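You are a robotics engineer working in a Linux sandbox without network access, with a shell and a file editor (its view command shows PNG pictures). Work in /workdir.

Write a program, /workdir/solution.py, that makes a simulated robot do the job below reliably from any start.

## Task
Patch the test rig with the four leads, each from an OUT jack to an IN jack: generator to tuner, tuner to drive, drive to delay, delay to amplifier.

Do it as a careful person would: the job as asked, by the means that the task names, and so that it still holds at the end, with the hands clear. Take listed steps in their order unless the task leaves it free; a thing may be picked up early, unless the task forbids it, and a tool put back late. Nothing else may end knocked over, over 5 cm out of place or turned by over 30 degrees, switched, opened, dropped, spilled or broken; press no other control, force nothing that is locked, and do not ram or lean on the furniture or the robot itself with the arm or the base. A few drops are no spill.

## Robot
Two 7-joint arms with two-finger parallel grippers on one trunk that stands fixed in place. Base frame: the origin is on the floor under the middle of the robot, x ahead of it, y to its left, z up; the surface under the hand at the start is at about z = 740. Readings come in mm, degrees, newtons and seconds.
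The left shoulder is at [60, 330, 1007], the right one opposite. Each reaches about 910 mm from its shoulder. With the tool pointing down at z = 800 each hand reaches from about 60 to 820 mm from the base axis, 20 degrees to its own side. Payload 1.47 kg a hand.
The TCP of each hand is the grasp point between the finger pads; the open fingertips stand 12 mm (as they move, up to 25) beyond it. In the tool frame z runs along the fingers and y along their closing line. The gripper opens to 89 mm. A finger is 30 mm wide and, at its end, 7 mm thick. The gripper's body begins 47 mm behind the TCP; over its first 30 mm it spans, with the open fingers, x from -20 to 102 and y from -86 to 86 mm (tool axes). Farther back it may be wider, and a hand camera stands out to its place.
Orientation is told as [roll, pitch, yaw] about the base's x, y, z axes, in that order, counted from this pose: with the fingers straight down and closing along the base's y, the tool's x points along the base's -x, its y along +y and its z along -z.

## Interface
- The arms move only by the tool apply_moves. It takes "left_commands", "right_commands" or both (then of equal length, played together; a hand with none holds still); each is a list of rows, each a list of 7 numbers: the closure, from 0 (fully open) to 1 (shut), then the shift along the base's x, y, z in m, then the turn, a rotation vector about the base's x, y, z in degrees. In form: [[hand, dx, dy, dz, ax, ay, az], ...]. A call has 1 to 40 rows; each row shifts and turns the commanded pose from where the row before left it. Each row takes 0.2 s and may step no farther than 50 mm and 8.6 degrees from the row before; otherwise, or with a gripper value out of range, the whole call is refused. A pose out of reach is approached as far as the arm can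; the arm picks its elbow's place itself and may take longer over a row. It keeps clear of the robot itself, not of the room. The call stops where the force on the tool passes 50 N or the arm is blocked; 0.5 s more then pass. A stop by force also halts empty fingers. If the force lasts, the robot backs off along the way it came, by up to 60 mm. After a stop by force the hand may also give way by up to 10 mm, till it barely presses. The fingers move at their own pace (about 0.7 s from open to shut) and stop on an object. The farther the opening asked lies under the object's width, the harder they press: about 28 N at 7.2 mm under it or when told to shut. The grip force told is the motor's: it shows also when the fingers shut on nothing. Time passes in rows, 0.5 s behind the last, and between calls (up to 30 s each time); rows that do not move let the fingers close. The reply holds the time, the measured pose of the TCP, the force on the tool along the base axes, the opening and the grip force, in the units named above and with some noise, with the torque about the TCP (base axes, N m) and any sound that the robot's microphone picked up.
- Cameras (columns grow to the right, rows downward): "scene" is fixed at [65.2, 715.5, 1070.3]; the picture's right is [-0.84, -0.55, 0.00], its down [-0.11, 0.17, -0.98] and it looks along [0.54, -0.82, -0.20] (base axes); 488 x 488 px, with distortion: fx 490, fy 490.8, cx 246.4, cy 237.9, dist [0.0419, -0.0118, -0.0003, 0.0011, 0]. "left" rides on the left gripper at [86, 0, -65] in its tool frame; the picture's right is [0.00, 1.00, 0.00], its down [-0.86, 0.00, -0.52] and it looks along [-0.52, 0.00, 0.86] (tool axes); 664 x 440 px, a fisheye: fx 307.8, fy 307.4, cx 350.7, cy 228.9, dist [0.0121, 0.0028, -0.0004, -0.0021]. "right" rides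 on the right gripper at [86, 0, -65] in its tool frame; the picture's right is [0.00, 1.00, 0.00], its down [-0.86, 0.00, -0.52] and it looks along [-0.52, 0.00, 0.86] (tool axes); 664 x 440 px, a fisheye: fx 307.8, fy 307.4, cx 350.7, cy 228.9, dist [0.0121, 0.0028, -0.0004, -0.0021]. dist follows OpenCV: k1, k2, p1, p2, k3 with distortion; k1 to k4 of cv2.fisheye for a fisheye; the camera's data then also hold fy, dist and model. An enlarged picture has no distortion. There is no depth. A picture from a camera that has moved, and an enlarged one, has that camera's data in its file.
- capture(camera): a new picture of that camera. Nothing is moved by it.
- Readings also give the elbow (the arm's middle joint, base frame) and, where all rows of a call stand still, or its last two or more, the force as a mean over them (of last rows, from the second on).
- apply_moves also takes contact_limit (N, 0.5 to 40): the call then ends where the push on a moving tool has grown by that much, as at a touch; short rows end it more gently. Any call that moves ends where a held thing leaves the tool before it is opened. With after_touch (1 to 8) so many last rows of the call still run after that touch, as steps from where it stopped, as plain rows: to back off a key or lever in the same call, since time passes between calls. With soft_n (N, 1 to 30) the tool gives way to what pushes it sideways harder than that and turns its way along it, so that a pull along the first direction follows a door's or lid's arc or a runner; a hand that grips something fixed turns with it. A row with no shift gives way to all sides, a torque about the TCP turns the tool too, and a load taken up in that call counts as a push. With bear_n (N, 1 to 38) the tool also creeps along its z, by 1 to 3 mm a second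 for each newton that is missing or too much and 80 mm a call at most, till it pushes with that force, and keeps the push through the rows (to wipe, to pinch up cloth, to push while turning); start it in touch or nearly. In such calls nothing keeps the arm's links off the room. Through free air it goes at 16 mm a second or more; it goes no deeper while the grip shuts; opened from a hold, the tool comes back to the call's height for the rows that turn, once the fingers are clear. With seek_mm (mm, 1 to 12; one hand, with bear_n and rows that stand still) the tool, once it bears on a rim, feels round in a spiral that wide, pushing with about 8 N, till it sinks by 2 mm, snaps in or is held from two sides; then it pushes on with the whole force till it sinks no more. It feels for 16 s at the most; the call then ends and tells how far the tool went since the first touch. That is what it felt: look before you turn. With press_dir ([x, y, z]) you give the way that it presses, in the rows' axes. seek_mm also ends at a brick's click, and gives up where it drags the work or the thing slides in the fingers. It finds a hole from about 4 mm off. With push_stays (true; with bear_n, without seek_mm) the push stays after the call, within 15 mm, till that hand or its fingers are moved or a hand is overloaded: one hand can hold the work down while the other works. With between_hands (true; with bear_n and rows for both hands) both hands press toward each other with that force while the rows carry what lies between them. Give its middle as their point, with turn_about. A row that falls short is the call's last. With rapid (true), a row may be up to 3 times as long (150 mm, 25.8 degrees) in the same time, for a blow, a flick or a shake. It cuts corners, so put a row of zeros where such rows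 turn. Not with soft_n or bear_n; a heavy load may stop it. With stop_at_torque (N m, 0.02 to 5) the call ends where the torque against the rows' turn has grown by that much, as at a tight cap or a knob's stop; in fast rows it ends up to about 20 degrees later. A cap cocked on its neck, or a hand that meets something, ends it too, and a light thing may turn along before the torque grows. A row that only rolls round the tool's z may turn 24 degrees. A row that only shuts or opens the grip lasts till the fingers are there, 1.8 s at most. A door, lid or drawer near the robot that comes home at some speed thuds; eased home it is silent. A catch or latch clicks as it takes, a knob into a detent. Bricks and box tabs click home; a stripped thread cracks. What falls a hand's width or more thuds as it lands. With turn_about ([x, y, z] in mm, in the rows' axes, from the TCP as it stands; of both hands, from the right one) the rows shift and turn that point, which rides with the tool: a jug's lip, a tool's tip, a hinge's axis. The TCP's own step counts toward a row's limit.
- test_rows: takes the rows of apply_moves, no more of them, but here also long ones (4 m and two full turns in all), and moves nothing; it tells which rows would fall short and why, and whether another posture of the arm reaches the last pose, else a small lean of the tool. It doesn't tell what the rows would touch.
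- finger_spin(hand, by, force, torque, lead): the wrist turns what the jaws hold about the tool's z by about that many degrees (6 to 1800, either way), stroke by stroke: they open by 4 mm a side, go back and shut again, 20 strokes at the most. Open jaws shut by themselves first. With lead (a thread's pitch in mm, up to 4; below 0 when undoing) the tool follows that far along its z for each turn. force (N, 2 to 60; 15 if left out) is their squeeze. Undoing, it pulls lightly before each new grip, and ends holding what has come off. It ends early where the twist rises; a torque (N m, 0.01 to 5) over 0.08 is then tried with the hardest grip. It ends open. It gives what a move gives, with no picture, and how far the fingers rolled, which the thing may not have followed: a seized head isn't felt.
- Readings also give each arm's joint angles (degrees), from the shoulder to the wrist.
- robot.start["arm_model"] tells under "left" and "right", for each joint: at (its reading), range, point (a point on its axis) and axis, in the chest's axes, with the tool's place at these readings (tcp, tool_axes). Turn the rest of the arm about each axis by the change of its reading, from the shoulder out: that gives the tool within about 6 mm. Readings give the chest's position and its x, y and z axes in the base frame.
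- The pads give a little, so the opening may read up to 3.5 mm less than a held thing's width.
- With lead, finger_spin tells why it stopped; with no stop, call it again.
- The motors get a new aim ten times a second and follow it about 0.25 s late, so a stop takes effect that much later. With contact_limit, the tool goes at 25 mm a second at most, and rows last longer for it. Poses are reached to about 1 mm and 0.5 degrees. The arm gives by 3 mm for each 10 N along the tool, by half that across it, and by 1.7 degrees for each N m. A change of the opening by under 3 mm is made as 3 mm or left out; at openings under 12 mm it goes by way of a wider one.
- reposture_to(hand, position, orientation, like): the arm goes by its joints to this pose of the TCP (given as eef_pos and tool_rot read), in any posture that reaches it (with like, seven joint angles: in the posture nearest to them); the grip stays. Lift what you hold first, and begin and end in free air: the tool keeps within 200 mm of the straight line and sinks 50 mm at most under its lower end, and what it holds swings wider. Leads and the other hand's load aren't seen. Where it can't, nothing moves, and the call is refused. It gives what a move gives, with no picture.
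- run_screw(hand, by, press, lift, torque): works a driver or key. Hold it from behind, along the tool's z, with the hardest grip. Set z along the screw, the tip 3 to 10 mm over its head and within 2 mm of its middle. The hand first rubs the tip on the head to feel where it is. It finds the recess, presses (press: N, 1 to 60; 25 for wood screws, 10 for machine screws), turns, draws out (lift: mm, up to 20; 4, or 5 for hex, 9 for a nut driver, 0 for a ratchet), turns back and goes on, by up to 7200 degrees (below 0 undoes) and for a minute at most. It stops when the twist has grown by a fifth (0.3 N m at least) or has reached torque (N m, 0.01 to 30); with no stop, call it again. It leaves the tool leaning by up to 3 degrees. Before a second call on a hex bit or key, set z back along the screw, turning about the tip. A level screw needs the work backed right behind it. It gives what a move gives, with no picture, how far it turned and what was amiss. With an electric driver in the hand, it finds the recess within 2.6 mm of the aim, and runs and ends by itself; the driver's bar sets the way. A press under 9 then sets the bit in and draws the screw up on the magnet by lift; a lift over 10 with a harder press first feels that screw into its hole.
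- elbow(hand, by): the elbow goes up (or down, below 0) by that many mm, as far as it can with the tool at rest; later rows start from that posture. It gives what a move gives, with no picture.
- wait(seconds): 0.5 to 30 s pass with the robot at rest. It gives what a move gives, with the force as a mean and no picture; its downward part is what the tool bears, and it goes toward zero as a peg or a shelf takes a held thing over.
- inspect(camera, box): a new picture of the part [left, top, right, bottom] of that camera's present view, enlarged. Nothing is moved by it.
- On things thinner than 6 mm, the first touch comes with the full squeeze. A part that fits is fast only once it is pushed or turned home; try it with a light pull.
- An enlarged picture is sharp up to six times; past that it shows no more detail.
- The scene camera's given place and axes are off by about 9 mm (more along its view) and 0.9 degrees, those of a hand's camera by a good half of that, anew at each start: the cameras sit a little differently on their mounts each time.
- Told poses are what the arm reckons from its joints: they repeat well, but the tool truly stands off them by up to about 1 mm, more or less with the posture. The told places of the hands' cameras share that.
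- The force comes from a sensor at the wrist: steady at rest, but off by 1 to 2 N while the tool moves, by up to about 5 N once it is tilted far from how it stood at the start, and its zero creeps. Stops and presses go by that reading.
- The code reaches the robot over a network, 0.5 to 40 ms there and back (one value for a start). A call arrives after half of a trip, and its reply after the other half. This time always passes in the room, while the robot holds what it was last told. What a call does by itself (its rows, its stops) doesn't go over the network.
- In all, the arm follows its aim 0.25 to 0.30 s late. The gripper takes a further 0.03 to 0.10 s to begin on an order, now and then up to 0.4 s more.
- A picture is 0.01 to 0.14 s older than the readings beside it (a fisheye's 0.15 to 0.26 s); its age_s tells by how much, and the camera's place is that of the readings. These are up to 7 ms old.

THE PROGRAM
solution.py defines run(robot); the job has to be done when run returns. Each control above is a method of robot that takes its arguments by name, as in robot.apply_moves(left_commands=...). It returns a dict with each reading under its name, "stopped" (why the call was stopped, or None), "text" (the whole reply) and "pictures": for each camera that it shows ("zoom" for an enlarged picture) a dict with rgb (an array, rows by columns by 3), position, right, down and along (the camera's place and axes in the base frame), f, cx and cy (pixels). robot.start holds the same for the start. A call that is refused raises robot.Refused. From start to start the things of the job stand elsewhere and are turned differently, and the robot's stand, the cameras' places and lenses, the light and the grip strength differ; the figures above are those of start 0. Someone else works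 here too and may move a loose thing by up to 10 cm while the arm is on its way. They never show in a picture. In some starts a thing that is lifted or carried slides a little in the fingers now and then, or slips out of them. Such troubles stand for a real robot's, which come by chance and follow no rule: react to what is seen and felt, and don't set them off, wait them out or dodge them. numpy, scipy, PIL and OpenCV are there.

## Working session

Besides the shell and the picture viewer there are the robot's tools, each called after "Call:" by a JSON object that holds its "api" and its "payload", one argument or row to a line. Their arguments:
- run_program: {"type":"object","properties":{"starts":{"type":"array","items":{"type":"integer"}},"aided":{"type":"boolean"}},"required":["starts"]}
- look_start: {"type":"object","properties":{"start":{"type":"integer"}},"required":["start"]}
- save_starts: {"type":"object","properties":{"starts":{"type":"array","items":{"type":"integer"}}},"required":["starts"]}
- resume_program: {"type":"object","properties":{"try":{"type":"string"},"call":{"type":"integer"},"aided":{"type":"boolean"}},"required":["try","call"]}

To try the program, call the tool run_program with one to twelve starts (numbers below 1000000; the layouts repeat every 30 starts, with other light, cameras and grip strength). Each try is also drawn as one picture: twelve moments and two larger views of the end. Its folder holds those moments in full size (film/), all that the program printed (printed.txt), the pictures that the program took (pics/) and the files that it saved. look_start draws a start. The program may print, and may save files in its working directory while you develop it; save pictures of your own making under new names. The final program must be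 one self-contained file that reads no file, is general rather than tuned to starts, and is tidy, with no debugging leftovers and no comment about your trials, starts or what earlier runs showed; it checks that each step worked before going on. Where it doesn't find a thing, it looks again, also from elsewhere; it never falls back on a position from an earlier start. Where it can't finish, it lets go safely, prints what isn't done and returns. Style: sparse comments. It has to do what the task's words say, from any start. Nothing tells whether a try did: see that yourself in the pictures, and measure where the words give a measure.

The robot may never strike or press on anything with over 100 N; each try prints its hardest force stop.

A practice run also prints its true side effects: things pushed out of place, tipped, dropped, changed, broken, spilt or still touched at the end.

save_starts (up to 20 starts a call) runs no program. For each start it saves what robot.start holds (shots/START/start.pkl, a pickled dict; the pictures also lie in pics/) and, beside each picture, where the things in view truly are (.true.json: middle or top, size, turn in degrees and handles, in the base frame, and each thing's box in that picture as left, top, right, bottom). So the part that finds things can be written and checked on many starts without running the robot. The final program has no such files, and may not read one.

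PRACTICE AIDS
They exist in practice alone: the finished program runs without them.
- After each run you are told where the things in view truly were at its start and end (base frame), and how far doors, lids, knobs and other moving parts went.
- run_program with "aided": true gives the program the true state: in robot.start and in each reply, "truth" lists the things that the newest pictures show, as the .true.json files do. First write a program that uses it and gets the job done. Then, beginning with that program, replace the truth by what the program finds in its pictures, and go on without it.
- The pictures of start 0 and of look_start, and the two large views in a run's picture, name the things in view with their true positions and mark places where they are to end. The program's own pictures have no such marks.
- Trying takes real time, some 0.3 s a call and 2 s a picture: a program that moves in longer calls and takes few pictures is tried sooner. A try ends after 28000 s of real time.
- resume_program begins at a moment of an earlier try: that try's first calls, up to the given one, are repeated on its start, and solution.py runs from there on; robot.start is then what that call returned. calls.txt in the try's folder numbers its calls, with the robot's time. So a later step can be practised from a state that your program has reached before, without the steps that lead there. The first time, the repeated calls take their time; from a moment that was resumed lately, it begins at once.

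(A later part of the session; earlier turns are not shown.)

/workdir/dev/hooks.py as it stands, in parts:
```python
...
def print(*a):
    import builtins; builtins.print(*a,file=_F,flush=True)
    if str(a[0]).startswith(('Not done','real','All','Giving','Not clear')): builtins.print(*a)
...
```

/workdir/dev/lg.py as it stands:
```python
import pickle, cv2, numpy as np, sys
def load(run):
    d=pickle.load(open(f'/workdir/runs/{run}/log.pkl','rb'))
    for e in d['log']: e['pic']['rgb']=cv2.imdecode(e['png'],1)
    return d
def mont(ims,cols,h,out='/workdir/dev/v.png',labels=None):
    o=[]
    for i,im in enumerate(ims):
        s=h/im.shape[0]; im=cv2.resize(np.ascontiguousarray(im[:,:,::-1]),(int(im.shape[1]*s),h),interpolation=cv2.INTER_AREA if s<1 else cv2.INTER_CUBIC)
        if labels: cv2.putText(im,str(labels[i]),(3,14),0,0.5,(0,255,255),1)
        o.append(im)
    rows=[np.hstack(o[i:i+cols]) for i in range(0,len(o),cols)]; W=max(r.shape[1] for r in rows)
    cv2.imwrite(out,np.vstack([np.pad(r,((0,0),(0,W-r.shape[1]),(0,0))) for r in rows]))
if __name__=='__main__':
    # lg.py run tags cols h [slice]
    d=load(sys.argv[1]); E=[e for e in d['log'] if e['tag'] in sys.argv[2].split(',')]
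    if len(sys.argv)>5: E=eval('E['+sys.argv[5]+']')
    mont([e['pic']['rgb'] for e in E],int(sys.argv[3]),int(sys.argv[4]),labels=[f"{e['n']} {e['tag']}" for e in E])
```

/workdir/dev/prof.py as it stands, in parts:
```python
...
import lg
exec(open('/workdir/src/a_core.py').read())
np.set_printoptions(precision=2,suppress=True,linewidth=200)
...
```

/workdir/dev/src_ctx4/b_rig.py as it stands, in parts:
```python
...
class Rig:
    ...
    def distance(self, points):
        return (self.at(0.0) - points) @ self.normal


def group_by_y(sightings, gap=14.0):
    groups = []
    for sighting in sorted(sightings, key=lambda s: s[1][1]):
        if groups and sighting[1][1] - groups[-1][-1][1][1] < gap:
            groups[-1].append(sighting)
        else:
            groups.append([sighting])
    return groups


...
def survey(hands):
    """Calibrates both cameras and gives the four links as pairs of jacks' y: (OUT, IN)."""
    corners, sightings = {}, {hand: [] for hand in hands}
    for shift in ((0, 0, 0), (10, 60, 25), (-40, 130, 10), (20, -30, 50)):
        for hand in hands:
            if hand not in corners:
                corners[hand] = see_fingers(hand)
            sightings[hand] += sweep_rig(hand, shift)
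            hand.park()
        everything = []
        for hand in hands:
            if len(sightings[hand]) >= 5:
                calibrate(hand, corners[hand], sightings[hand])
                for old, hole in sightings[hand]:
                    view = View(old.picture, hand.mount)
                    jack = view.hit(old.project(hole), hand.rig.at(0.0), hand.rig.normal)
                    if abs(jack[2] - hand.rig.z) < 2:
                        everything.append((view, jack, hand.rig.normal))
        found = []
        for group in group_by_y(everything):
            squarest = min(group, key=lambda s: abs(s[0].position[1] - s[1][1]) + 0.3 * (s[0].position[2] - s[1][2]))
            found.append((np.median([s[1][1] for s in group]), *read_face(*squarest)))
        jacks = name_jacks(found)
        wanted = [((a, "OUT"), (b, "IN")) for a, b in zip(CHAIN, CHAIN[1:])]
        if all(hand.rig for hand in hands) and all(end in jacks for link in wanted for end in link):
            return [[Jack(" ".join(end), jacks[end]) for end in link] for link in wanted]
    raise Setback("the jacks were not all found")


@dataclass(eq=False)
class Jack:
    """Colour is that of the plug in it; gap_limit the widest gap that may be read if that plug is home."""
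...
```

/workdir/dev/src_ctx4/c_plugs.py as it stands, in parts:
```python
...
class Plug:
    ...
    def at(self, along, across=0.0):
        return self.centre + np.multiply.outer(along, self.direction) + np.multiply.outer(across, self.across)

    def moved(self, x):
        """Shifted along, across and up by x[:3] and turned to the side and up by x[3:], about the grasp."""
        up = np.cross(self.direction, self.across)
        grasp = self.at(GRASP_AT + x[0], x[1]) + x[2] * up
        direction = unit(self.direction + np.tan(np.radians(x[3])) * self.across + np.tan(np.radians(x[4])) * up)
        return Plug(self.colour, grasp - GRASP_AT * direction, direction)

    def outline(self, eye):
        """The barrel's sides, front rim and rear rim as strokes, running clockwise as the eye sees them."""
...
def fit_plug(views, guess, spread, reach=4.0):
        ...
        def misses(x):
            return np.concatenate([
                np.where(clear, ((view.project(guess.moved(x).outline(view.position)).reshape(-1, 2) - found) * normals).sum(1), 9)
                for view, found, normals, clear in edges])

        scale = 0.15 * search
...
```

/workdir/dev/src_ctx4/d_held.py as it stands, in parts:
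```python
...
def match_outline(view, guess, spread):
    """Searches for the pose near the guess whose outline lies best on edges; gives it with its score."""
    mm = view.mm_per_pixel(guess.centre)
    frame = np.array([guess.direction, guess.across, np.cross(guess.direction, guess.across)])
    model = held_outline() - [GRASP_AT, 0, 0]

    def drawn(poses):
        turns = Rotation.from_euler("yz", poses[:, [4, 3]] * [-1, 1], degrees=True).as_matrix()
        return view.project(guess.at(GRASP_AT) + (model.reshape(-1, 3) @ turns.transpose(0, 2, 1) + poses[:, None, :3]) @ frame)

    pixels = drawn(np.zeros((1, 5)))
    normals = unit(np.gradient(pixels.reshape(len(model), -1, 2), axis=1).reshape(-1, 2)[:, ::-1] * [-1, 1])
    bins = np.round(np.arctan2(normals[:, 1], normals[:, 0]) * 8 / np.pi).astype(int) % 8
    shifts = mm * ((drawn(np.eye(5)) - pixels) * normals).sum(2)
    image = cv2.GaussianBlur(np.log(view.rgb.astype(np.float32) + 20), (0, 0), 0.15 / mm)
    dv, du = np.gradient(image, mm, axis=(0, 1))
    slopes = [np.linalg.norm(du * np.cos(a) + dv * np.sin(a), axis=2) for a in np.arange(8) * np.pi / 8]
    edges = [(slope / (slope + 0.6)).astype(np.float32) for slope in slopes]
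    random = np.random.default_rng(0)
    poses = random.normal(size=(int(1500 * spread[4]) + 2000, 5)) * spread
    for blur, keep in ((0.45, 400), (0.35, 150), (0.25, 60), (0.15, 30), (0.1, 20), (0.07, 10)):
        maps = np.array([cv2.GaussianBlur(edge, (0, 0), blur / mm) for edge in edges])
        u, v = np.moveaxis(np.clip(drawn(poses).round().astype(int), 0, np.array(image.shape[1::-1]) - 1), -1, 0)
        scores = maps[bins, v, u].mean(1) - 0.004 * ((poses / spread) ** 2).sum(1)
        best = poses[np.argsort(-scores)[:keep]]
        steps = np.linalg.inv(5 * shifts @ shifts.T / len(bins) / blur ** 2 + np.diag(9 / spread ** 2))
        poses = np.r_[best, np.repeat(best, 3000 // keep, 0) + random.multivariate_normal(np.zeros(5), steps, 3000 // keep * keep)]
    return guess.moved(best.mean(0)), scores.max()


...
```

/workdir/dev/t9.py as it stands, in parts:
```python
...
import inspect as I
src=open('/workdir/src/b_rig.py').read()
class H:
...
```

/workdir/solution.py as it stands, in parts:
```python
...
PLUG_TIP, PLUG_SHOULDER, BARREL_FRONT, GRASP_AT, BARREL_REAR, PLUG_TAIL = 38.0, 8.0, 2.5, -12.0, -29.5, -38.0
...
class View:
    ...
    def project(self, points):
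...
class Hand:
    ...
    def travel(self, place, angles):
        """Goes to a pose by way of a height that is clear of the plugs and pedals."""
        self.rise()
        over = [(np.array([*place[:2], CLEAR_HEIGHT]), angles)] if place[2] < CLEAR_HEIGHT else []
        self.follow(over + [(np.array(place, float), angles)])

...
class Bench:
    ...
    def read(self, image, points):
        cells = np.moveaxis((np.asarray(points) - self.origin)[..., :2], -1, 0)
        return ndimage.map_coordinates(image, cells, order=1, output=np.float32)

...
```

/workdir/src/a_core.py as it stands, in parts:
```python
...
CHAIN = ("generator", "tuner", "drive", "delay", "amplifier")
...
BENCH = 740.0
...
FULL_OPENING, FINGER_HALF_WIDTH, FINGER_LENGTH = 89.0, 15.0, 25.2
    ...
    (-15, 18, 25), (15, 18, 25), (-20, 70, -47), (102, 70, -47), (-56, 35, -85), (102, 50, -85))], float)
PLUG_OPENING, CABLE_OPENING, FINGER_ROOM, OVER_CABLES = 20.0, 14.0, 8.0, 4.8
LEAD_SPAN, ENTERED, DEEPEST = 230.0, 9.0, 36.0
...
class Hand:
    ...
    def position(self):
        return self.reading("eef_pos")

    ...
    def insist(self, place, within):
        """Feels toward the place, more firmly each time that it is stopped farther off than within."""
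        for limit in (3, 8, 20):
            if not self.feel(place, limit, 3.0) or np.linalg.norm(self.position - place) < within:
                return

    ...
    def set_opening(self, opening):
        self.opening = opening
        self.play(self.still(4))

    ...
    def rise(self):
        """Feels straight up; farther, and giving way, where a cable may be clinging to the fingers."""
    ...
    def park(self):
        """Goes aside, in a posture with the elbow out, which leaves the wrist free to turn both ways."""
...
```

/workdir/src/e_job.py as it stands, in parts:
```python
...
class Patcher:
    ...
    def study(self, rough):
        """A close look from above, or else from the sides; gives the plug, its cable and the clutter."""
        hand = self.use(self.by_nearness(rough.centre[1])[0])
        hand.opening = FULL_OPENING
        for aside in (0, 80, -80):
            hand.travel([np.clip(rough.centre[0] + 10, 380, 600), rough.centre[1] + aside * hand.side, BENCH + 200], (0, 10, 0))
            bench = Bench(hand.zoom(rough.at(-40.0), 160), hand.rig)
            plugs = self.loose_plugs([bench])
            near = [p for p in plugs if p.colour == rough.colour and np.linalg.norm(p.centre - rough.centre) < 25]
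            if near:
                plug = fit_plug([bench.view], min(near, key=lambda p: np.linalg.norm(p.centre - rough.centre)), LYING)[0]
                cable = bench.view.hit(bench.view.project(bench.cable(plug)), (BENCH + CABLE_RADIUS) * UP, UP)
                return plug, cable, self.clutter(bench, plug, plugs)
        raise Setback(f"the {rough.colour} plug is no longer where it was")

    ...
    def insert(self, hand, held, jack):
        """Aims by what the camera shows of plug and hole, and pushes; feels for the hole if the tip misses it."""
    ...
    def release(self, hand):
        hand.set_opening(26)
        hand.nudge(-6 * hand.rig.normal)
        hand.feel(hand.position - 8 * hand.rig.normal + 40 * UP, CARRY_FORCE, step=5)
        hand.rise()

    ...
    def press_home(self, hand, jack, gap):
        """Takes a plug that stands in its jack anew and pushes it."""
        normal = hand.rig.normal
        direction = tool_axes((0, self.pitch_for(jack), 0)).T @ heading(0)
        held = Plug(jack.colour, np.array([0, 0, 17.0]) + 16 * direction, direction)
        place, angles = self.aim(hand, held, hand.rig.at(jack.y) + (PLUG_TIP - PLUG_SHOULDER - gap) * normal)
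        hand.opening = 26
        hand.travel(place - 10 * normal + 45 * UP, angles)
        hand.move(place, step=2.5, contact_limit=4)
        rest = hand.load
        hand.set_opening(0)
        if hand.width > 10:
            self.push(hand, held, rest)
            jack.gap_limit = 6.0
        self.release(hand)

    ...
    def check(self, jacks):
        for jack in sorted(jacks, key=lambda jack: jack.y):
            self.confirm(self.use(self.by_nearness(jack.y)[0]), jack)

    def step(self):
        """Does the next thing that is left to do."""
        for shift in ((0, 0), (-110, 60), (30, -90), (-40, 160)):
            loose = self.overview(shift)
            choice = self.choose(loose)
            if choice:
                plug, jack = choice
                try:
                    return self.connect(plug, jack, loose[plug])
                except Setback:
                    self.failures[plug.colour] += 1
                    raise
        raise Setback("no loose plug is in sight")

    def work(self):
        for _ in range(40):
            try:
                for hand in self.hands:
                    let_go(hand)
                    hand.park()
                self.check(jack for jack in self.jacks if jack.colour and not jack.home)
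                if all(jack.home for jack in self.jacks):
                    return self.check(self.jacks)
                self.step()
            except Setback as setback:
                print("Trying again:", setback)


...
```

View /workdir/dev/v.png

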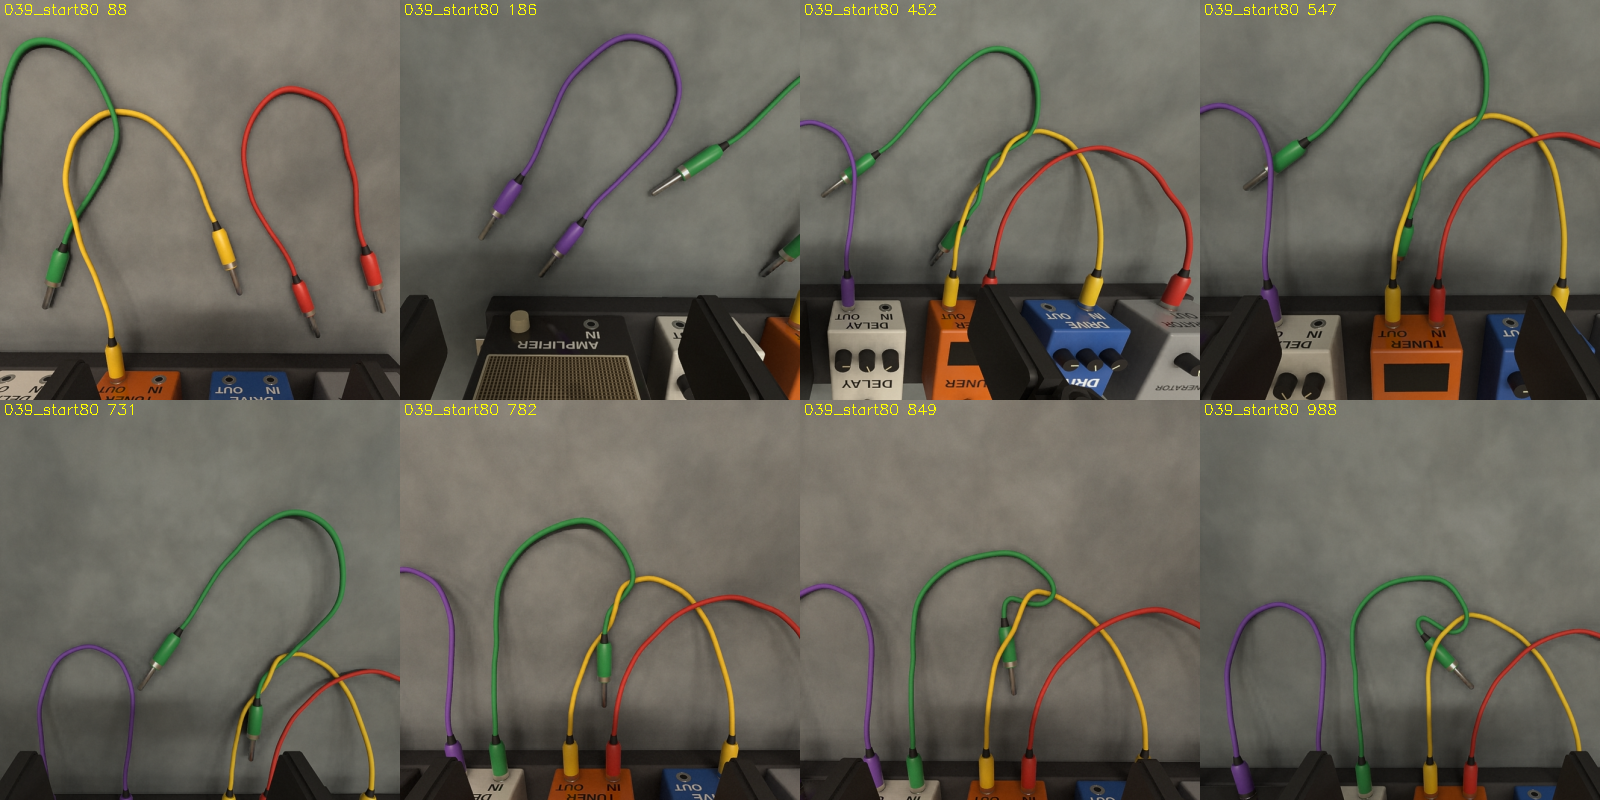

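```bash
cd /workdir && mkdir -p dev/src_ctx5a && cp src/*.py dev/src_ctx5a/ && python3 - <<'EOF'
p='src/e_job.py'; s=open(p).read()
old=s[s.index("    def work(self):"):]
new='''    def advance(self):
        """Checks or joins one more plug; tells whether all have been seen home once more at the end."""
        self.check(jack for jack in self.jacks if jack.colour and not jack.home)
        if all(jack.home for jack in self.jacks):
            self.check(self.jacks)
            return True
        self.step()
        return False


def let_go(hand):
    """Lays what the hand holds on the bench, opens and rises."""
    if hand.opening == 0:
        if hand.width > 2:
            short = 90 - hand.rig.distance(hand.position)
            if short > 0 and hand.position[2] > BENCH + 60:
                hand.insist(hand.position - short * hand.rig.normal, 5)
            hand.insist(np.array([*hand.position[:2], BENCH + FINGER_LENGTH + 2]), 15)
        hand.set_opening(RELEASE_OPENING)
        hand.tangled = True
    hand.rise()


def attempt(times, hands, action):
    """Empties and parks the hands and runs the action, till it gives a result."""
    for _ in range(times):
        try:
            for hand in hands:
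                let_go(hand)
                hand.park()
            result = action()
            if result:
                return result
        except (Setback, hands[0].robot.Refused, ValueError, IndexError) as setback:
            print("Setback:", setback)
    return None


def run(robot):
    hands = [Hand(robot, "right"), Hand(robot, "left")]
    links = attempt(3, hands, lambda: survey(hands))
    if links:
        attempt(60, hands, Patcher(hands, links).advance)
    undone = [f"{source} to {sink}" for k, (source, sink) in enumerate(zip(CHAIN, CHAIN[1:]))
              if not links or not all(jack.home for jack in links[k])]
    for hand in hands:
        if not attempt(3, [hand], lambda: True):
            undone.append(f"clearing the {hand.name} hand")
    print("Not done: " + ", ".join(undone) if undone else "All four leads are patched.")
'''
s=s.replace(old,new)
s=s.replace('''        """Does the next thing that is left to do."""\n''','''        """Looks the bench over, from elsewhere if need be, and joins the plug that comes next."""\n''')
s=s.replace("hand.set_opening(26)","hand.set_opening(RELEASE_OPENING)").replace("hand.opening = 26","hand.opening = RELEASE_OPENING")
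open(p,'w').write(s)
p='src/a_core.py'; s=open(p).read()
s=s.replace("PLUG_OPENING, CABLE_OPENING, FINGER_ROOM, OVER_CABLES = 20.0, 14.0, 8.0, 4.8","PLUG_OPENING, CABLE_OPENING, RELEASE_OPENING, FINGER_ROOM, OVER_CABLES = 20.0, 14.0, 26.0, 8.0, 4.8")
open(p,'w').write(s)
p='src/b_rig.py'; s=open(p).read()
i=s.index("@dataclass(eq=False)\nclass Jack"); jack=s[i:].rstrip()+"\n\n\n"; s=s[:i].rstrip()+"\n"
s=s.replace("def group_by_y(",jack+"def group_by_y(",1)
s=s.replace("gives the four links as pairs of jacks' y: (OUT, IN).","gives the four links as pairs of jacks, OUT and IN.")
open(p,'w').write(s)
EOF
cat > build.sh <<'EOF'
#!/bin/sh
# build.sh [final]
cd /workdir
python3 -c "
import glob
open('solution.py','w').write('\n\n\n'.join(open(f).read().strip('\n') for f in sorted(glob.glob('src/[a-e]_*.py')))+'\n')"
if [ "$1" != final ]; then cat dev/hooks.py >> solution.py; fi
python3 -m pyflakes solution.py 2>/dev/null; (cd /tmp && PYTHONPATH=/workdir python3 -B -c "import solution")
EOF
./build.sh final; wc -l solution.py; awk 'length>125{print FILENAME": "FNR": "length}' solution.py; python3 - <<'EOF'
import re,ast
s=open('/workdir/solution.py').read(); t=ast.parse(s)
names=[n.id for a in t.body if isinstance(a,ast.Assign) for x in a.targets for n in ast.walk(x) if isinstance(n,ast.Name)]
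names+=[n.name for n in ast.walk(t) if isinstance(n,(ast.FunctionDef,ast.ClassDef))]
names+=[a.asname or a.name for n in t.body if isinstance(n,(ast.Import,ast.ImportFrom)) for a in n.names]
print('unused',[n for n in names if len(re.findall(r'\b'+n+r'\b',s))<2])
EOF
sed -n 1,46p solution.py; grep -n "#" solution.py | wc -l
```

```text
1192 solution.py
solution.py: 578: 131
solution.py: 689: 128
solution.py: 707: 131
solution.py: 857: 128
unused ['run']
"""Patches the test rig: generator > tuner > drive > delay > amplifier."""
import itertools
from dataclasses import dataclass, replace

import cv2
import numpy as np
from scipy import ndimage
from scipy.optimize import least_squares, linear_sum_assignment
from scipy.spatial.distance import cdist
from scipy.spatial.transform import Rotation

CHAIN = ("generator", "tuner", "drive", "delay", "amplifier")
# Each lead's hue, how far that may be off, and its saturation.
COLOURS = {"red": (2, 11, 0.74), "yellow": (50, 12, 0.76), "green": (134, 30, 0.59), "purple": (272, 28, 0.5)}
UP = np.array([0.0, 0.0, 1.0])
BENCH = 740.0

# Sizes in mm. Places on a plug are counted from its middle toward its tip.
JACK_HEIGHT, JACK_PITCH, HOLE_RADIUS, BOARD_DEPTH = 48.0, 40.0, 3.5, 15.0
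PEDAL_HEIGHT, AMPLIFIER_HEIGHT = 95.0, 215.0
PLUG_RADIUS, PIN_RADIUS, CONE_RADIUS, CABLE_RADIUS = 6.9, 3.15, 3.8, 2.3
PLUG_TIP, PLUG_SHOULDER, BARREL_FRONT, GRASP_AT, BARREL_REAR, PLUG_TAIL = 38.0, 8.0, 2.5, -12.0, -29.5, -38.0

# The gripper and its camera, in the tool frame.
TOOL_DOWN = np.diag([-1.0, 1.0, -1.0])
FULL_OPENING, FINGER_HALF_WIDTH, FINGER_LENGTH = 89.0, 15.0, 25.2
FINGER_CORNER = np.array([15.0, 51.8, 10.5])
CAMERA_PLACE = np.array([86.0, 0.0, -65.0])
CAMERA_AXES = np.array([[0.0, -0.8557, -0.5175], [1.0, 0.0, 0.0], [0.0, -0.5175, 0.8557]])
HOME_POSTURE = [-85.0, 45.0, 110.0, 105.0, -42.0, 95.0, -150.0]
PITCH, STEEP_PITCH = -10.0, -22.0
CLEAR_HEIGHT, FREE_HEIGHT, HOVER = BENCH + 140, BENCH + 260, 60.0
GRIPPER_CORNERS = np.array([(x, side * y, z) for side in (-1, 1) for x, y, z in (
    (-15, 18, 25), (15, 18, 25), (-20, 70, -47), (102, 70, -47), (-56, 35, -85), (102, 50, -85))], float)
PLUG_OPENING, CABLE_OPENING, RELEASE_OPENING, FINGER_ROOM, OVER_CABLES = 20.0, 14.0, 26.0, 8.0, 4.8
LEAD_SPAN, ENTERED, DEEPEST = 230.0, 9.0, 36.0

# Forces in N, and how the arm is let give way to a side load, in mm per N and degrees per N m.
SNAG_FORCE, CARRY_FORCE, PUSH_FORCE = 5.0, 8.0, 36.0
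GIVE, TURN_GIVE = np.array([0.0, 0.15, 0.3]), 1.7

# How far a plug may be off a first guess: along, across and up in mm, to the side and up in degrees.
LYING = np.array([5.0, 5.0, 0.05, 8.0, 0.1])
SEATED = np.array([6.0, 1.5, 0.1, 2.0, 0.3])
HELD = np.array([1.0, 0.6, 0.5, 1.5, 0.7])
SLIPPED = np.array([3.0, 0.7, 2.5, 2.0, 5.0])
9Traceback (most recent call last):
  File "<string>", line 1, in <module>
    import solution
  File "/workdir/solution.py", line 5, in <module>
    import cv2
ModuleNotFoundError: No module named 'cv2'
```

```bash
cd /workdir && sed -i 's#(cd /tmp && PYTHONPATH=/workdir python3 -B -c "import solution")#python3 -c "import solution"#' build.sh && python3 - <<'EOF'
def sub(p,a,b):
    s=open(p).read(); assert s.count(a)==1,(p,a); open(p,'w').write(s.replace(a,b))
sub('src/c_plugs.py','''            return np.concatenate([
                np.where(clear, ((view.project(guess.moved(x).outline(view.position)).reshape(-1, 2) - found) * normals).sum(1), 9)
                for view, found, normals, clear in edges])
''','''            plug = guess.moved(x)
            return np.concatenate([
                np.where(clear, ((view.project(plug.outline(view.position)).reshape(-1, 2) - found) * normals).sum(1), 9)
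                for view, found, normals, clear in edges])
''')
sub('src/d_held.py','''        return view.project(guess.at(GRASP_AT) + (model.reshape(-1, 3) @ turns.transpose(0, 2, 1) + poses[:, None, :3]) @ frame)
''','''        points = model.reshape(-1, 3) @ turns.transpose(0, 2, 1) + poses[:, None, :3]
        return view.project(guess.at(GRASP_AT) + points @ frame)
''')
sub('src/d_held.py','''        poses = np.r_[best, np.repeat(best, 3000 // keep, 0) + random.multivariate_normal(np.zeros(5), steps, 3000 // keep * keep)]
''','''        copies = np.repeat(best, 3000 // keep, 0)
        poses = np.r_[best, copies + random.multivariate_normal(np.zeros(5), steps, len(copies))]
''')
sub('src/e_job.py','''            hand.travel([np.clip(rough.centre[0] + 10, 380, 600), rough.centre[1] + aside * hand.side, BENCH + 200], (0, 10, 0))
''','''            x, y = np.clip(rough.centre[0] + 10, 380, 600), rough.centre[1] + aside * hand.side
            hand.travel([x, y, BENCH + 200], (0, 10, 0))
''')
EOF
./build.sh final; awk 'length>125{print FILENAME": "FNR": "length}' solution.py; grep -n "print\|open(" solution.py; md5sum solution.py; cp solution.py dev/final_v1.py
```

```text
1182:            print("Setback:", setback)
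1196:    print("Not done: " + ", ".join(undone) if undone else "All four leads are patched.")
16d10cfdd29e5be15a402ee0135b81a5  solution.py
```

Call:
{"api": "run_program", "payload": {
  "starts": [1020,1021,1022,1023,1024,1025,1026,1027,1028,1029]
}}

```text
start 1020: the program ran to its end; ended at 904 s after 535 calls; force stops 0; side effects: none; picture: runs/040_start1020/film.png
truly, at the start (base frame, mm): red patch lead middle [519.0, 227.0, 743.0]; red plug middle [640.0, 202.0, 747.0], turned -118.0 degrees; red plug middle [607.0, 140.0, 747.0], turned -118.0 degrees; yellow patch lead middle [485.0, 40.0, 743.0]; yellow plug middle [604.0, 74.0, 747.0], turned -90.0 degrees; yellow plug middle [604.0, 4.0, 747.0], turned -90.0 degrees; green patch lead middle [515.0, -131.0, 743.0]; green plug middle [625.0, -75.0, 747.0], turned -80.0 degrees; green plug middle [637.0, -144.0, 747.0], turned -79.0 degrees; purple patch lead middle [484.0, -276.0, 743.0]; purple plug middle [583.0, -203.0, 747.0], turned -70.0 degrees; purple plug middle [608.0, -268.0, 747.0], turned -70.0 degrees; cedar brace middle [520.0, 341.0, 745.0], turned 0.0 degrees; cedar brace middle [520.0, 383.0, 745.0], turned 0.0 degrees; cedar brace middle [600.0, 341.0, 745.0], turned 0.0 degrees; cedar brace middle [600.0, 383.0, 745.0], turned 0.0 degrees
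truly, at the end (base frame, mm): red patch lead middle [584.0, 121.0, 773.0]; red plug middle [692.0, 220.0, 788.0], turned -90.0 degrees; red plug middle [692.0, 22.0, 788.0], turned -90.0 degrees; yellow patch lead middle [580.0, 54.0, 764.0]; yellow plug middle [692.0, 130.0, 788.0], turned -90.0 degrees; yellow plug middle [692.0, -18.0, 788.0], turned -90.0 degrees; green patch lead middle [581.0, -3.0, 768.0]; green plug middle [692.0, 90.0, 788.0], turned -90.0 degrees; green plug middle [692.0, -86.0, 788.0], turned -90.0 degrees; purple patch lead middle [577.0, -165.0, 765.0]; purple plug middle [692.0, -126.0, 788.0], turned -90.0 degrees; purple plug middle [692.0, -208.0, 788.0], turned -90.0 degrees; cedar brace middle [520.0, 383.0, 745.0], turned 0.0 degrees; cedar brace middle [520.0, 341.0, 745.0], turned 0.0 degrees; finger brace middle [520.0, 425.0, 746.0], turned 0.0 degrees; finger brace middle [520.0, 465.0, 746.0], turned 0.0 degrees
Setback: the left hand did not get to [505.  72. 793.]: stopped in row 26 (left hand): the force on the tool changed by as much as was asked; the commanded pose now lies on the row's line, as far along as the tool got
All four leads are patched.

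start 1021: the program ran to its end; ended at 767 s after 456 calls; force stops 0; side effects: none; picture: runs/040_start1021/film.png
truly, at the start (base frame, mm): red patch lead middle [490.0, 287.0, 743.0]; red plug middle [613.0, 273.0, 747.0], turned -113.0 degrees; red plug middle [585.0, 209.0, 747.0], turned -113.0 degrees; yellow patch lead middle [462.0, -22.0, 743.0]; yellow plug middle [557.0, 56.0, 747.0], turned -67.0 degrees; yellow plug middle [584.0, -8.0, 747.0], turned -67.0 degrees; green patch lead middle [526.0, -126.0, 743.0]; green plug middle [643.0, -89.0, 747.0], turned -89.0 degrees; green plug middle [645.0, -159.0, 747.0], turned -89.0 degrees; purple patch lead middle [447.0, -260.0, 743.0]; purple plug middle [555.0, -201.0, 747.0], turned -77.0 degrees; purple plug middle [570.0, -269.0, 747.0], turned -77.0 degrees; cedar brace middle [520.0, 341.0, 745.0], turned 0.0 degrees; cedar brace middle [520.0, 383.0, 745.0], turned 0.0 degrees
truly, at the end (base frame, mm): red patch lead middle [585.0, 120.0, 767.0]; red plug middle [692.0, 220.0, 788.0], turned -90.0 degrees; red plug middle [692.0, 22.0, 788.0], turned -90.0 degrees; yellow patch lead middle [580.0, 55.0, 764.0]; yellow plug middle [692.0, 130.0, 788.0], turned -90.0 degrees; yellow plug middle [692.0, -18.0, 788.0], turned -90.0 degrees; green patch lead middle [581.0, 4.0, 768.0]; green plug middle [692.0, 90.0, 788.0], turned -90.0 degrees; green plug middle [692.0, -86.0, 788.0], turned -90.0 degrees; purple patch lead middle [577.0, -166.0, 765.0]; purple plug middle [692.0, -126.0, 788.0], turned -90.0 degrees; purple plug middle [692.0, -208.0, 788.0], turned -90.0 degrees; cedar brace middle [520.0, 383.0, 745.0], turned 0.0 degrees; cedar brace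 middle [520.0, 341.0, 745.0], turned 0.0 degrees; finger brace middle [520.0, 425.0, 746.0], turned 0.0 degrees; finger brace middle [520.0, 465.0, 746.0], turned 0.0 degrees
All four leads are patched.

start 1022: the program ran to its end; ended at 870 s after 516 calls; force stops 0; side effects: none; picture: runs/040_start1022/film.png
truly, at the start (base frame, mm): red patch lead middle [491.0, 61.0, 743.0]; red plug middle [604.0, 108.0, 747.0], turned -84.0 degrees; red plug middle [612.0, 38.0, 747.0], turned -84.0 degrees; yellow patch lead middle [507.0, -101.0, 743.0]; yellow plug middle [616.0, -43.0, 747.0], turned -78.0 degrees; yellow plug middle [630.0, -112.0, 747.0], turned -78.0 degrees; green patch lead middle [479.0, -200.0, 743.0]; green plug middle [598.0, -166.0, 747.0], turned -90.0 degrees; green plug middle [598.0, -236.0, 747.0], turned -90.0 degrees; purple patch lead middle [424.0, -370.0, 743.0]; purple plug middle [506.0, -277.0, 747.0], turned -57.0 degrees; purple plug middle [543.0, -336.0, 747.0], turned -57.0 degrees; cedar brace middle [520.0, 241.0, 745.0], turned 0.0 degrees; cedar brace middle [520.0, 283.0, 745.0], turned 0.0 degrees; cedar brace middle [600.0, 241.0, 745.0], turned 0.0 degrees; finger brace middle [520.0, 325.0, 746.0], turned 0.0 degrees
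truly, at the end (base frame, mm): red patch lead middle [585.0, 20.0, 768.0]; red plug middle [692.0, 120.0, 788.0], turned -90.0 degrees; red plug middle [692.0, -78.0, 788.0], turned -90.0 degrees; yellow patch lead middle [580.0, -45.0, 764.0]; yellow plug middle [692.0, 30.0, 788.0], turned -90.0 degrees; yellow plug middle [691.0, -118.0, 788.0], turned -90.0 degrees; green patch lead middle [581.0, -97.0, 768.0]; green plug middle [692.0, -10.0, 788.0], turned -90.0 degrees; green plug middle [692.0, -186.0, 788.0], turned -90.0 degrees; purple patch lead middle [577.0, -266.0, 765.0]; purple plug middle [692.0, -226.0, 788.0], turned -90.0 degrees; purple plug middle [692.0, -308.0, 788.0], turned -90.0 degrees; finger brace middle [520.0, 365.0, 746.0], turned 0.0 degrees; finger brace middle [520.0, 405.0, 746.0], turned 0.0 degrees; finger brace middle [520.0, 325.0, 746.0], turned 0.0 degrees; cedar brace middle [520.0, 283.0, 745.0], turned 0.0 degrees
Setback: something is under the fingers
All four leads are patched.

start 1023: the program ran to its end; ended at 907 s after 516 calls; force stops 0; side effects: none; picture: runs/040_start1023/film.png
truly, at the start (base frame, mm): red patch lead middle [517.0, 273.0, 743.0]; red plug middle [640.0, 284.0, 747.0], turned -101.0 degrees; red plug middle [626.0, 215.0, 747.0], turned -101.0 degrees; yellow patch lead middle [485.0, 133.0, 743.0]; yellow plug middle [601.0, 174.0, 747.0], turned -87.0 degrees; yellow plug middle [605.0, 104.0, 747.0], turned -87.0 degrees; green patch lead middle [501.0, -29.0, 744.0]; green plug middle [603.0, 34.0, 747.0], turned -78.0 degrees; green plug middle [618.0, -34.0, 747.0], turned -78.0 degrees; purple patch lead middle [401.0, -74.0, 744.0]; purple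 plug middle [523.0, -55.0, 748.0], turned -98.0 degrees; purple plug middle [513.0, -125.0, 747.0], turned -98.0 degrees
truly, at the end (base frame, mm): red patch lead middle [585.0, 171.0, 768.0]; red plug middle [692.0, 270.0, 788.0], turned -90.0 degrees; red plug middle [692.0, 72.0, 788.0], turned -90.0 degrees; yellow patch lead middle [580.0, 106.0, 764.0]; yellow plug middle [692.0, 180.0, 788.0], turned -90.0 degrees; yellow plug middle [692.0, 32.0, 788.0], turned -90.0 degrees; green patch lead middle [584.0, 50.0, 770.0]; green plug middle [692.0, 140.0, 788.0], turned -90.0 degrees; green plug middle [692.0, -36.0, 788.0], turned -90.0 degrees; purple patch lead middle [577.0, -117.0, 765.0]; purple plug middle [692.0, -76.0, 788.0], turned -90.0 degrees; purple plug middle [692.0, -158.0, 788.0], turned -90.0 degrees; cedar brace middle [520.0, 391.0, 745.0], turned 0.0 degrees; cedar brace middle [520.0, 433.0, 745.0], turned 0.0 degrees; finger brace middle [520.0, 475.0, 746.0], turned 0.0 degrees; cedar brace middle [600.0, 391.0, 745.0], turned 0.0 degrees
All four leads are patched.

start 1024: the program ran to its end; ended at 2198 s after 1228 calls; force stops 0; side effects: none; picture: runs/040_start1024/film.png
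truly, at the start (base frame, mm): red patch lead middle [443.0, 241.0, 743.0]; red plug middle [566.0, 227.0, 747.0], turned -113.0 degrees; red plug middle [539.0, 163.0, 747.0], turned -113.0 degrees; yellow patch lead middle [519.0, 113.0, 743.0]; yellow plug middle [639.0, 80.0, 747.0], turned -123.0 degrees; yellow plug middle [600.0, 21.0, 747.0], turned -123.0 degrees; green patch lead middle [483.0, -71.0, 743.0]; green plug middle [607.0, -73.0, 747.0], turned -107.0 degrees; green plug middle [586.0, -140.0, 747.0], turned -107.0 degrees; purple patch lead middle [512.0, -228.0, 743.0]; purple plug middle [635.0, -236.0, 747.0], turned -110.0 degrees; purple plug middle [610.0, -302.0, 747.0], turned -110.0 degrees; cedar brace middle [520.0, 341.0, 745.0], turned 0.0 degrees; cedar brace middle [520.0, 383.0, 745.0], turned 0.0 degrees; cedar brace middle [600.0, 341.0, 745.0], turned 0.0 degrees; cedar brace middle [600.0, 383.0, 745.0], turned 0.0 degrees
truly, at the end (base frame, mm): red patch lead middle [585.0, 120.0, 767.0]; red plug middle [692.0, 220.0, 788.0], turned -90.0 degrees; red plug middle [692.0, 22.0, 788.0], turned -90.0 degrees; yellow patch lead middle [580.0, 53.0, 765.0]; yellow plug middle [692.0, 130.0, 788.0], turned -90.0 degrees; yellow plug middle [692.0, -18.0, 788.0], turned -90.0 degrees; green patch lead middle [581.0, 4.0, 768.0]; green plug middle [692.0, 90.0, 788.0], turned -90.0 degrees; green plug middle [692.0, -86.0, 788.0], turned -90.0 degrees; purple patch lead middle [577.0, -166.0, 765.0]; purple plug middle [692.0, -126.0, 788.0], turned -90.0 degrees; purple plug middle [692.0, -208.0, 788.0], turned -90.0 degrees; cedar brace middle [520.0, 383.0, 745.0], turned 0.0 degrees; cedar brace middle [520.0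, 341.0, 745.0], turned 0.0 degrees; finger brace middle [520.0, 425.0, 746.0], turned 0.0 degrees; finger brace middle [520.0, 465.0, 746.0], turned 0.0 degrees
Setback: the purple plug is not clearly in sight
Setback: the purple plug is not clearly in sight
Setback: the purple plug is not clearly in sight
Setback: the purple plug is not clearly in sight
Setback: the purple plug is not clearly in sight
Setback: the purple plug is not clearly in sight
Setback: the purple plug is not clearly in sight
Setback: the purple plug is not clearly in sight
Setback: the purple plug is not clearly in sight
Setback: the purple plug is not clearly in sight
Setback: the purple plug is not clearly in sight
Setback: the purple plug is not clearly in sight
Setback: the purple plug is not clearly in sight
Setback: the purple plug is not clearly in sight
Setback: the purple plug is not clearly in sight
Setback: the purple plug is not clearly in sight
Setback: the purple plug is not clearly in sight
Setback: the purple plug is not clearly in sight
Setback: the purple plug is not clearly in sight
Setback: the purple plug is not clearly in sight
All four leads are patched.

start 1025: the program ran to its end; ended at 770 s after 454 calls; force stops 0; side effects: none; picture: runs/040_start1025/film.png
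truly, at the start (base frame, mm): red patch lead middle [492.0, 247.0, 743.0]; red plug middle [615.0, 245.0, 747.0], turned -107.0 degrees; red plug middle [594.0, 178.0, 747.0], turned -107.0 degrees; yellow patch lead middle [477.0, -39.0, 743.0]; yellow plug middle [539.0, 60.0, 747.0], turned -53.0 degrees; yellow plug middle [602.0, 7.0, 747.0], turned -55.0 degrees; green patch lead middle [491.0, -68.0, 746.0]; green plug middle [624.0, -103.0, 747.0], turned -112.0 degrees; green plug middle [570.0, -132.0, 747.0], turned -106.0 degrees; purple patch lead middle [506.0, -264.0, 743.0]; purple plug middle [625.0, -235.0, 747.0], turned -93.0 degrees; purple plug middle [622.0, -305.0, 747.0], turned -93.0 degrees; cedar brace middle [520.0, 341.0, 745.0], turned 0.0 degrees
truly, at the end (base frame, mm): red patch lead middle [585.0, 120.0, 768.0]; red plug middle [692.0, 220.0, 788.0], turned -90.0 degrees; red plug middle [692.0, 22.0, 788.0], turned -90.0 degrees; yellow patch lead middle [580.0, 56.0, 765.0]; yellow plug middle [692.0, 130.0, 788.0], turned -90.0 degrees; yellow plug middle [692.0, -18.0, 788.0], turned -90.0 degrees; green patch lead middle [581.0, 4.0, 768.0]; green plug middle [692.0, 90.0, 788.0], turned -90.0 degrees; green plug middle [692.0, -86.0, 788.0], turned -90.0 degrees; purple patch lead middle [577.0, -166.0, 765.0]; purple plug middle [692.0, -126.0, 788.0], turned -90.0 degrees; purple plug middle [692.0, -208.0, 788.0], turned -90.0 degrees; cedar brace middle [520.0, 383.0, 745.0], turned 0.0 degrees; cedar brace middle [520.0, 341.0, 745.0], turned 0.0 degrees; finger brace middle [520.0, 425.0, 746.0], turned 0.0 degrees; finger brace middle [520.0, 465.0, 746.0], turned 0.0 degrees
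All four leads are patched.

start 1026: the program ran to its end; ended at 760 s after 452 calls; force stops 0; side effects: none; picture: runs/040_start1026/film.png
truly, at the start (base frame, mm): red patch lead middle [464.0, 228.0, 743.0]; red plug middle [586.0, 247.0, 747.0], turned -97.0 degrees; red plug middle [577.0, 177.0, 747.0], turned -97.0 degrees; yellow patch lead middle [488.0, 69.0, 743.0]; yellow plug middle [603.0, 114.0, 747.0], turned -85.0 degrees; yellow plug middle [609.0, 45.0, 747.0], turned -85.0 degrees; green patch lead middle [453.0, -81.0, 743.0]; green plug middle [565.0, -30.0, 747.0], turned -82.0 degrees; green plug middle [575.0, -100.0, 747.0], turned -82.0 degrees; purple patch lead middle [518.0, -269.0, 743.0]; purple plug middle [640.0, -257.0, 747.0], turned -101.0 degrees; purple plug middle [628.0, -325.0, 747.0], turned -101.0 degrees; cedar brace middle [520.0, 341.0, 745.0], turned 0.0 degrees; cedar brace middle [520.0, 383.0, 745.0], turned 0.0 degrees; cedar brace middle [600.0, 341.0, 745.0], turned 0.0 degrees; cedar brace middle [600.0, 383.0, 745.0], turned 0.0 degrees
truly, at the end (base frame, mm): red patch lead middle [585.0, 120.0, 767.0]; red plug middle [692.0, 220.0, 788.0], turned -90.0 degrees; red plug middle [692.0, 22.0, 788.0], turned -90.0 degrees; yellow patch lead middle [580.0, 55.0, 764.0]; yellow plug middle [692.0, 130.0, 788.0], turned -90.0 degrees; yellow plug middle [692.0, -18.0, 788.0], turned -90.0 degrees; green patch lead middle [581.0, 4.0, 768.0]; green plug middle [692.0, 90.0, 788.0], turned -90.0 degrees; green plug middle [692.0, -86.0, 788.0], turned -90.0 degrees; purple patch lead middle [577.0, -165.0, 765.0]; purple plug middle [692.0, -126.0, 788.0], turned -90.0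 degrees; purple plug middle [692.0, -208.0, 788.0], turned -90.0 degrees; cedar brace middle [520.0, 383.0, 745.0], turned 0.0 degrees; cedar brace middle [520.0, 341.0, 745.0], turned 0.0 degrees; finger brace middle [520.0, 425.0, 746.0], turned 0.0 degrees; finger brace middle [520.0, 465.0, 746.0], turned 0.0 degrees
All four leads are patched.

start 1027: the program ran to its end; ended at 768 s after 453 calls; force stops 0; side effects: none; picture: runs/040_start1027/film.png
truly, at the start (base frame, mm): red patch lead middle [515.0, 374.0, 743.0]; red plug middle [633.0, 339.0, 747.0], turned -123.0 degrees; red plug middle [596.0, 280.0, 747.0], turned -123.0 degrees; yellow patch lead middle [485.0, 95.0, 743.0]; yellow plug middle [586.0, 164.0, 747.0], turned -71.0 degrees; yellow plug middle [609.0, 98.0, 747.0], turned -72.0 degrees; green patch lead middle [520.0, -4.0, 743.0]; green plug middle [638.0, 32.0, 747.0], turned -90.0 degrees; green plug middle [638.0, -37.0, 747.0], turned -90.0 degrees; purple patch lead middle [460.0, -189.0, 743.0]; purple plug middle [558.0, -114.0, 747.0], turned -69.0 degrees; purple plug middle [583.0, -179.0, 747.0], turned -69.0 degrees; cedar brace middle [520.0, 441.0, 745.0], turned 0.0 degrees; cedar brace middle [520.0, 483.0, 745.0], turned 0.0 degrees; cedar brace middle [600.0, 441.0, 745.0], turned 0.0 degrees
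truly, at the end (base frame, mm): red patch lead middle [585.0, 220.0, 768.0]; red plug middle [692.0, 320.0, 788.0], turned -90.0 degrees; red plug middle [692.0, 122.0, 788.0], turned -90.0 degrees; yellow patch lead middle [580.0, 155.0, 764.0]; yellow plug middle [692.0, 230.0, 788.0], turned -90.0 degrees; yellow plug middle [692.0, 82.0, 788.0], turned -90.0 degrees; green patch lead middle [581.0, 104.0, 768.0]; green plug middle [692.0, 190.0, 788.0], turned -90.0 degrees; green plug middle [692.0, 14.0, 788.0], turned -90.0 degrees; purple patch lead middle [577.0, -66.0, 765.0]; purple plug middle [692.0, -26.0, 788.0], turned -90.0 degrees; purple plug middle [692.0, -108.0, 788.0], turned -90.0 degrees; cedar brace middle [520.0, 441.0, 745.0], turned 0.0 degrees; cedar brace middle [520.0, 483.0, 745.0], turned 0.0 degrees; cedar brace middle [600.0, 441.0, 745.0], turned 0.0 degrees; cedar brace middle [600.0, 483.0, 745.0], turned 0.0 degrees
All four leads are patched.

start 1028: the program ran to its end; ended at 784 s after 453 calls; force stops 0; side effects: none; picture: runs/040_start1028/film.png
truly, at the start (base frame, mm): red patch lead middle [469.0, 258.0, 743.0]; red plug middle [559.0, 343.0, 747.0], turned -62.0 degrees; red plug middle [592.0, 281.0, 747.0], turned -62.0 degrees; yellow patch lead middle [458.0, 153.0, 743.0]; yellow plug middle [580.0, 178.0, 747.0], turned -96.0 degrees; yellow plug middle [572.0, 108.0, 747.0], turned -96.0 degrees; green patch lead middle [497.0, -73.0, 743.0]; green plug middle [595.0, 1.0, 747.0], turned -69.0 degrees; green plug middle [620.0, -63.0, 747.0], turned -70.0 degrees; purple patch lead middle [459.0, -202.0, 743.0]; purple plug middle [572.0, -156.0, 747.0], turned -81.0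 degrees; purple plug middle [577.0, -202.0, 747.0], turned -76.0 degrees; cedar brace middle [520.0, 441.0, 745.0], turned 0.0 degrees; cedar brace middle [520.0, 483.0, 745.0], turned 0.0 degrees; cedar brace middle [600.0, 441.0, 745.0], turned 0.0 degrees; cedar brace middle [600.0, 483.0, 745.0], turned 0.0 degrees
truly, at the end (base frame, mm): red patch lead middle [585.0, 220.0, 767.0]; red plug middle [692.0, 320.0, 788.0], turned -90.0 degrees; red plug middle [692.0, 122.0, 788.0], turned -90.0 degrees; yellow patch lead middle [580.0, 155.0, 764.0]; yellow plug middle [692.0, 230.0, 788.0], turned -90.0 degrees; yellow plug middle [692.0, 82.0, 788.0], turned -90.0 degrees; green patch lead middle [581.0, 104.0, 768.0]; green plug middle [692.0, 190.0, 788.0], turned -90.0 degrees; green plug middle [692.0, 14.0, 788.0], turned -90.0 degrees; purple patch lead middle [577.0, -66.0, 765.0]; purple plug middle [692.0, -26.0, 788.0], turned -90.0 degrees; purple plug middle [692.0, -108.0, 788.0], turned -90.0 degrees; cedar brace middle [520.0, 441.0, 745.0], turned 0.0 degrees; cedar brace middle [520.0, 483.0, 745.0], turned 0.0 degrees; cedar brace middle [600.0, 441.0, 745.0], turned 0.0 degrees; cedar brace middle [600.0, 483.0, 745.0], turned 0.0 degrees
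All four leads are patched.

start 1029: the program ran to its end; ended at 929 s after 541 calls; force stops 0; side effects: none; picture: runs/040_start1029/film.png
truly, at the start (base frame, mm): red patch lead middle [486.0, 179.0, 743.0]; red plug middle [608.0, 199.0, 747.0], turned -97.0 degrees; red plug middle [599.0, 130.0, 747.0], turned -97.0 degrees; yellow patch lead middle [454.0, 12.0, 744.0]; yellow plug middle [576.0, 42.0, 747.0], turned -91.0 degrees; yellow plug middle [570.0, -27.0, 747.0], turned -92.0 degrees; green patch lead middle [475.0, -77.0, 743.0]; green plug middle [599.0, -73.0, 747.0], turned -106.0 degrees; green plug middle [580.0, -140.0, 747.0], turned -105.0 degrees; purple patch lead middle [499.0, -338.0, 743.0]; purple plug middle [577.0, -242.0, 747.0], turned -55.0 degrees; purple plug middle [617.0, -299.0, 747.0], turned -55.0 degrees; cedar brace middle [520.0, 341.0, 745.0], turned 0.0 degrees; cedar brace middle [600.0, 341.0, 745.0], turned 0.0 degrees; cedar brace middle [520.0, 383.0, 745.0], turned 0.0 degrees; cedar brace middle [600.0, 383.0, 745.0], turned 0.0 degrees
truly, at the end (base frame, mm): red patch lead middle [585.0, 120.0, 767.0]; red plug middle [692.0, 220.0, 788.0], turned -90.0 degrees; red plug middle [692.0, 22.0, 788.0], turned -90.0 degrees; yellow patch lead middle [580.0, 55.0, 764.0]; yellow plug middle [692.0, 130.0, 788.0], turned -90.0 degrees; yellow plug middle [692.0, -18.0, 788.0], turned -90.0 degrees; green patch lead middle [581.0, 4.0, 768.0]; green plug middle [692.0, 90.0, 788.0], turned -90.0 degrees; green plug middle [692.0, -86.0, 788.0], turned -90.0 degrees; purple patch lead middle [594.0, -134.0, 764.0]; purple plug middle [692.0, -126.0, 788.0], turned -90.0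 degrees; purple plug middle [692.0, -208.0, 788.0], turned -90.0 degrees; cedar brace middle [520.0, 383.0, 745.0], turned 0.0 degrees; cedar brace middle [520.0, 341.0, 745.0], turned 0.0 degrees; finger brace middle [520.0, 425.0, 746.0], turned 0.0 degrees; finger brace middle [520.0, 465.0, 746.0], turned 0.0 degrees
All four leads are patched.
```

```bash
cd /workdir; md5sum solution.py; ls runs/040_start1024/ ; ls runs/040_start1024/pics | wc -l; ls runs/040_start1024/pics | sed -n '100,130p'; cat runs/040_start1024/pics/$(ls runs/040_start1024/pics | grep json | sed -n 60p) | head -c 700
```

```text
16d10cfdd29e5be15a402ee0135b81a5  solution.py
calls.txt
film
film.png
pics
printed.txt
solution.py
478
1131_right.png
1134_left.json
1134_left.png
1138_zoom.json
1138_zoom.png
1141_zoom.json
1141_zoom.png
1145_right.json
1145_right.png
1148_left.json
1148_left.png
1151_zoom.json
1151_zoom.png
1155_zoom.json
1155_zoom.png
115_left.json
115_left.png
1168_right.json
1168_right.png
1171_left.json
1171_left.png
1174_right.json
1174_right.png
1177_left.json
1177_left.png
117_zoom.json
117_zoom.png
1180_right.json
1180_right.png
1183_left.json
1183_left.png
{"position": [468.1, 140.6, 1077.6], "right": [-0.0024, 1.0, -0.0006], "down": [0.9346, 0.0025, 0.3559], "along": [0.3559, 0.0003, -0.9346], "f": 307.8, "cx": 350.7, "cy": 228.9, "fy": 307.4, "dist": [0.0121, 0.0028, -0.0004, -0.0021], "model": "fisheye", "age_s": 0.197}
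```

```bash
cd /workdir && python3 - <<'EOF'
import sys,glob,json,os; sys.path.insert(0,'dev')
from lg import *
fs=sorted(glob.glob('runs/040_start1024/pics/*_zoom.png'),key=lambda f:int(os.path.basename(f).split('_')[0]))
sel=[]
for f in fs:
    j=json.load(open(f[:-3]+'json')); n=int(os.path.basename(f).split('_')[0])
    if j['position'][2]<915 and j['position'][1]<-60 and n>40: sel.append((n,f,j))
print([(n,round(j['position'][2])) for n,f,j in sel])
s=sel[::3][:18]
mont([cv2.imread(f)[:,:,::-1] for n,f,j in s],6,270,labels=[n for n,f,j in s])
EOF
```

```text
[(370, 858), (415, 877), (423, 858), (471, 858), (485, 890), (508, 855), (524, 890), (547, 857), (561, 891), (584, 857), (599, 890), (622, 857), (636, 890), (659, 857), (673, 890), (696, 856), (712, 858), (734, 857), (749, 890), (771, 857), (786, 890), (808, 857), (824, 890), (846, 857), (861, 890), (883, 857), (898, 891), (920, 856), (934, 857), (957, 857), (971, 891), (994, 857), (1008, 890), (1030, 857), (1045, 890), (1067, 857), (1081, 890), (1104, 857), (1118, 891), (1141, 857), (1155, 890), (1189, 856), (1216, 890), (1238, 857), (1245, 839)]
```

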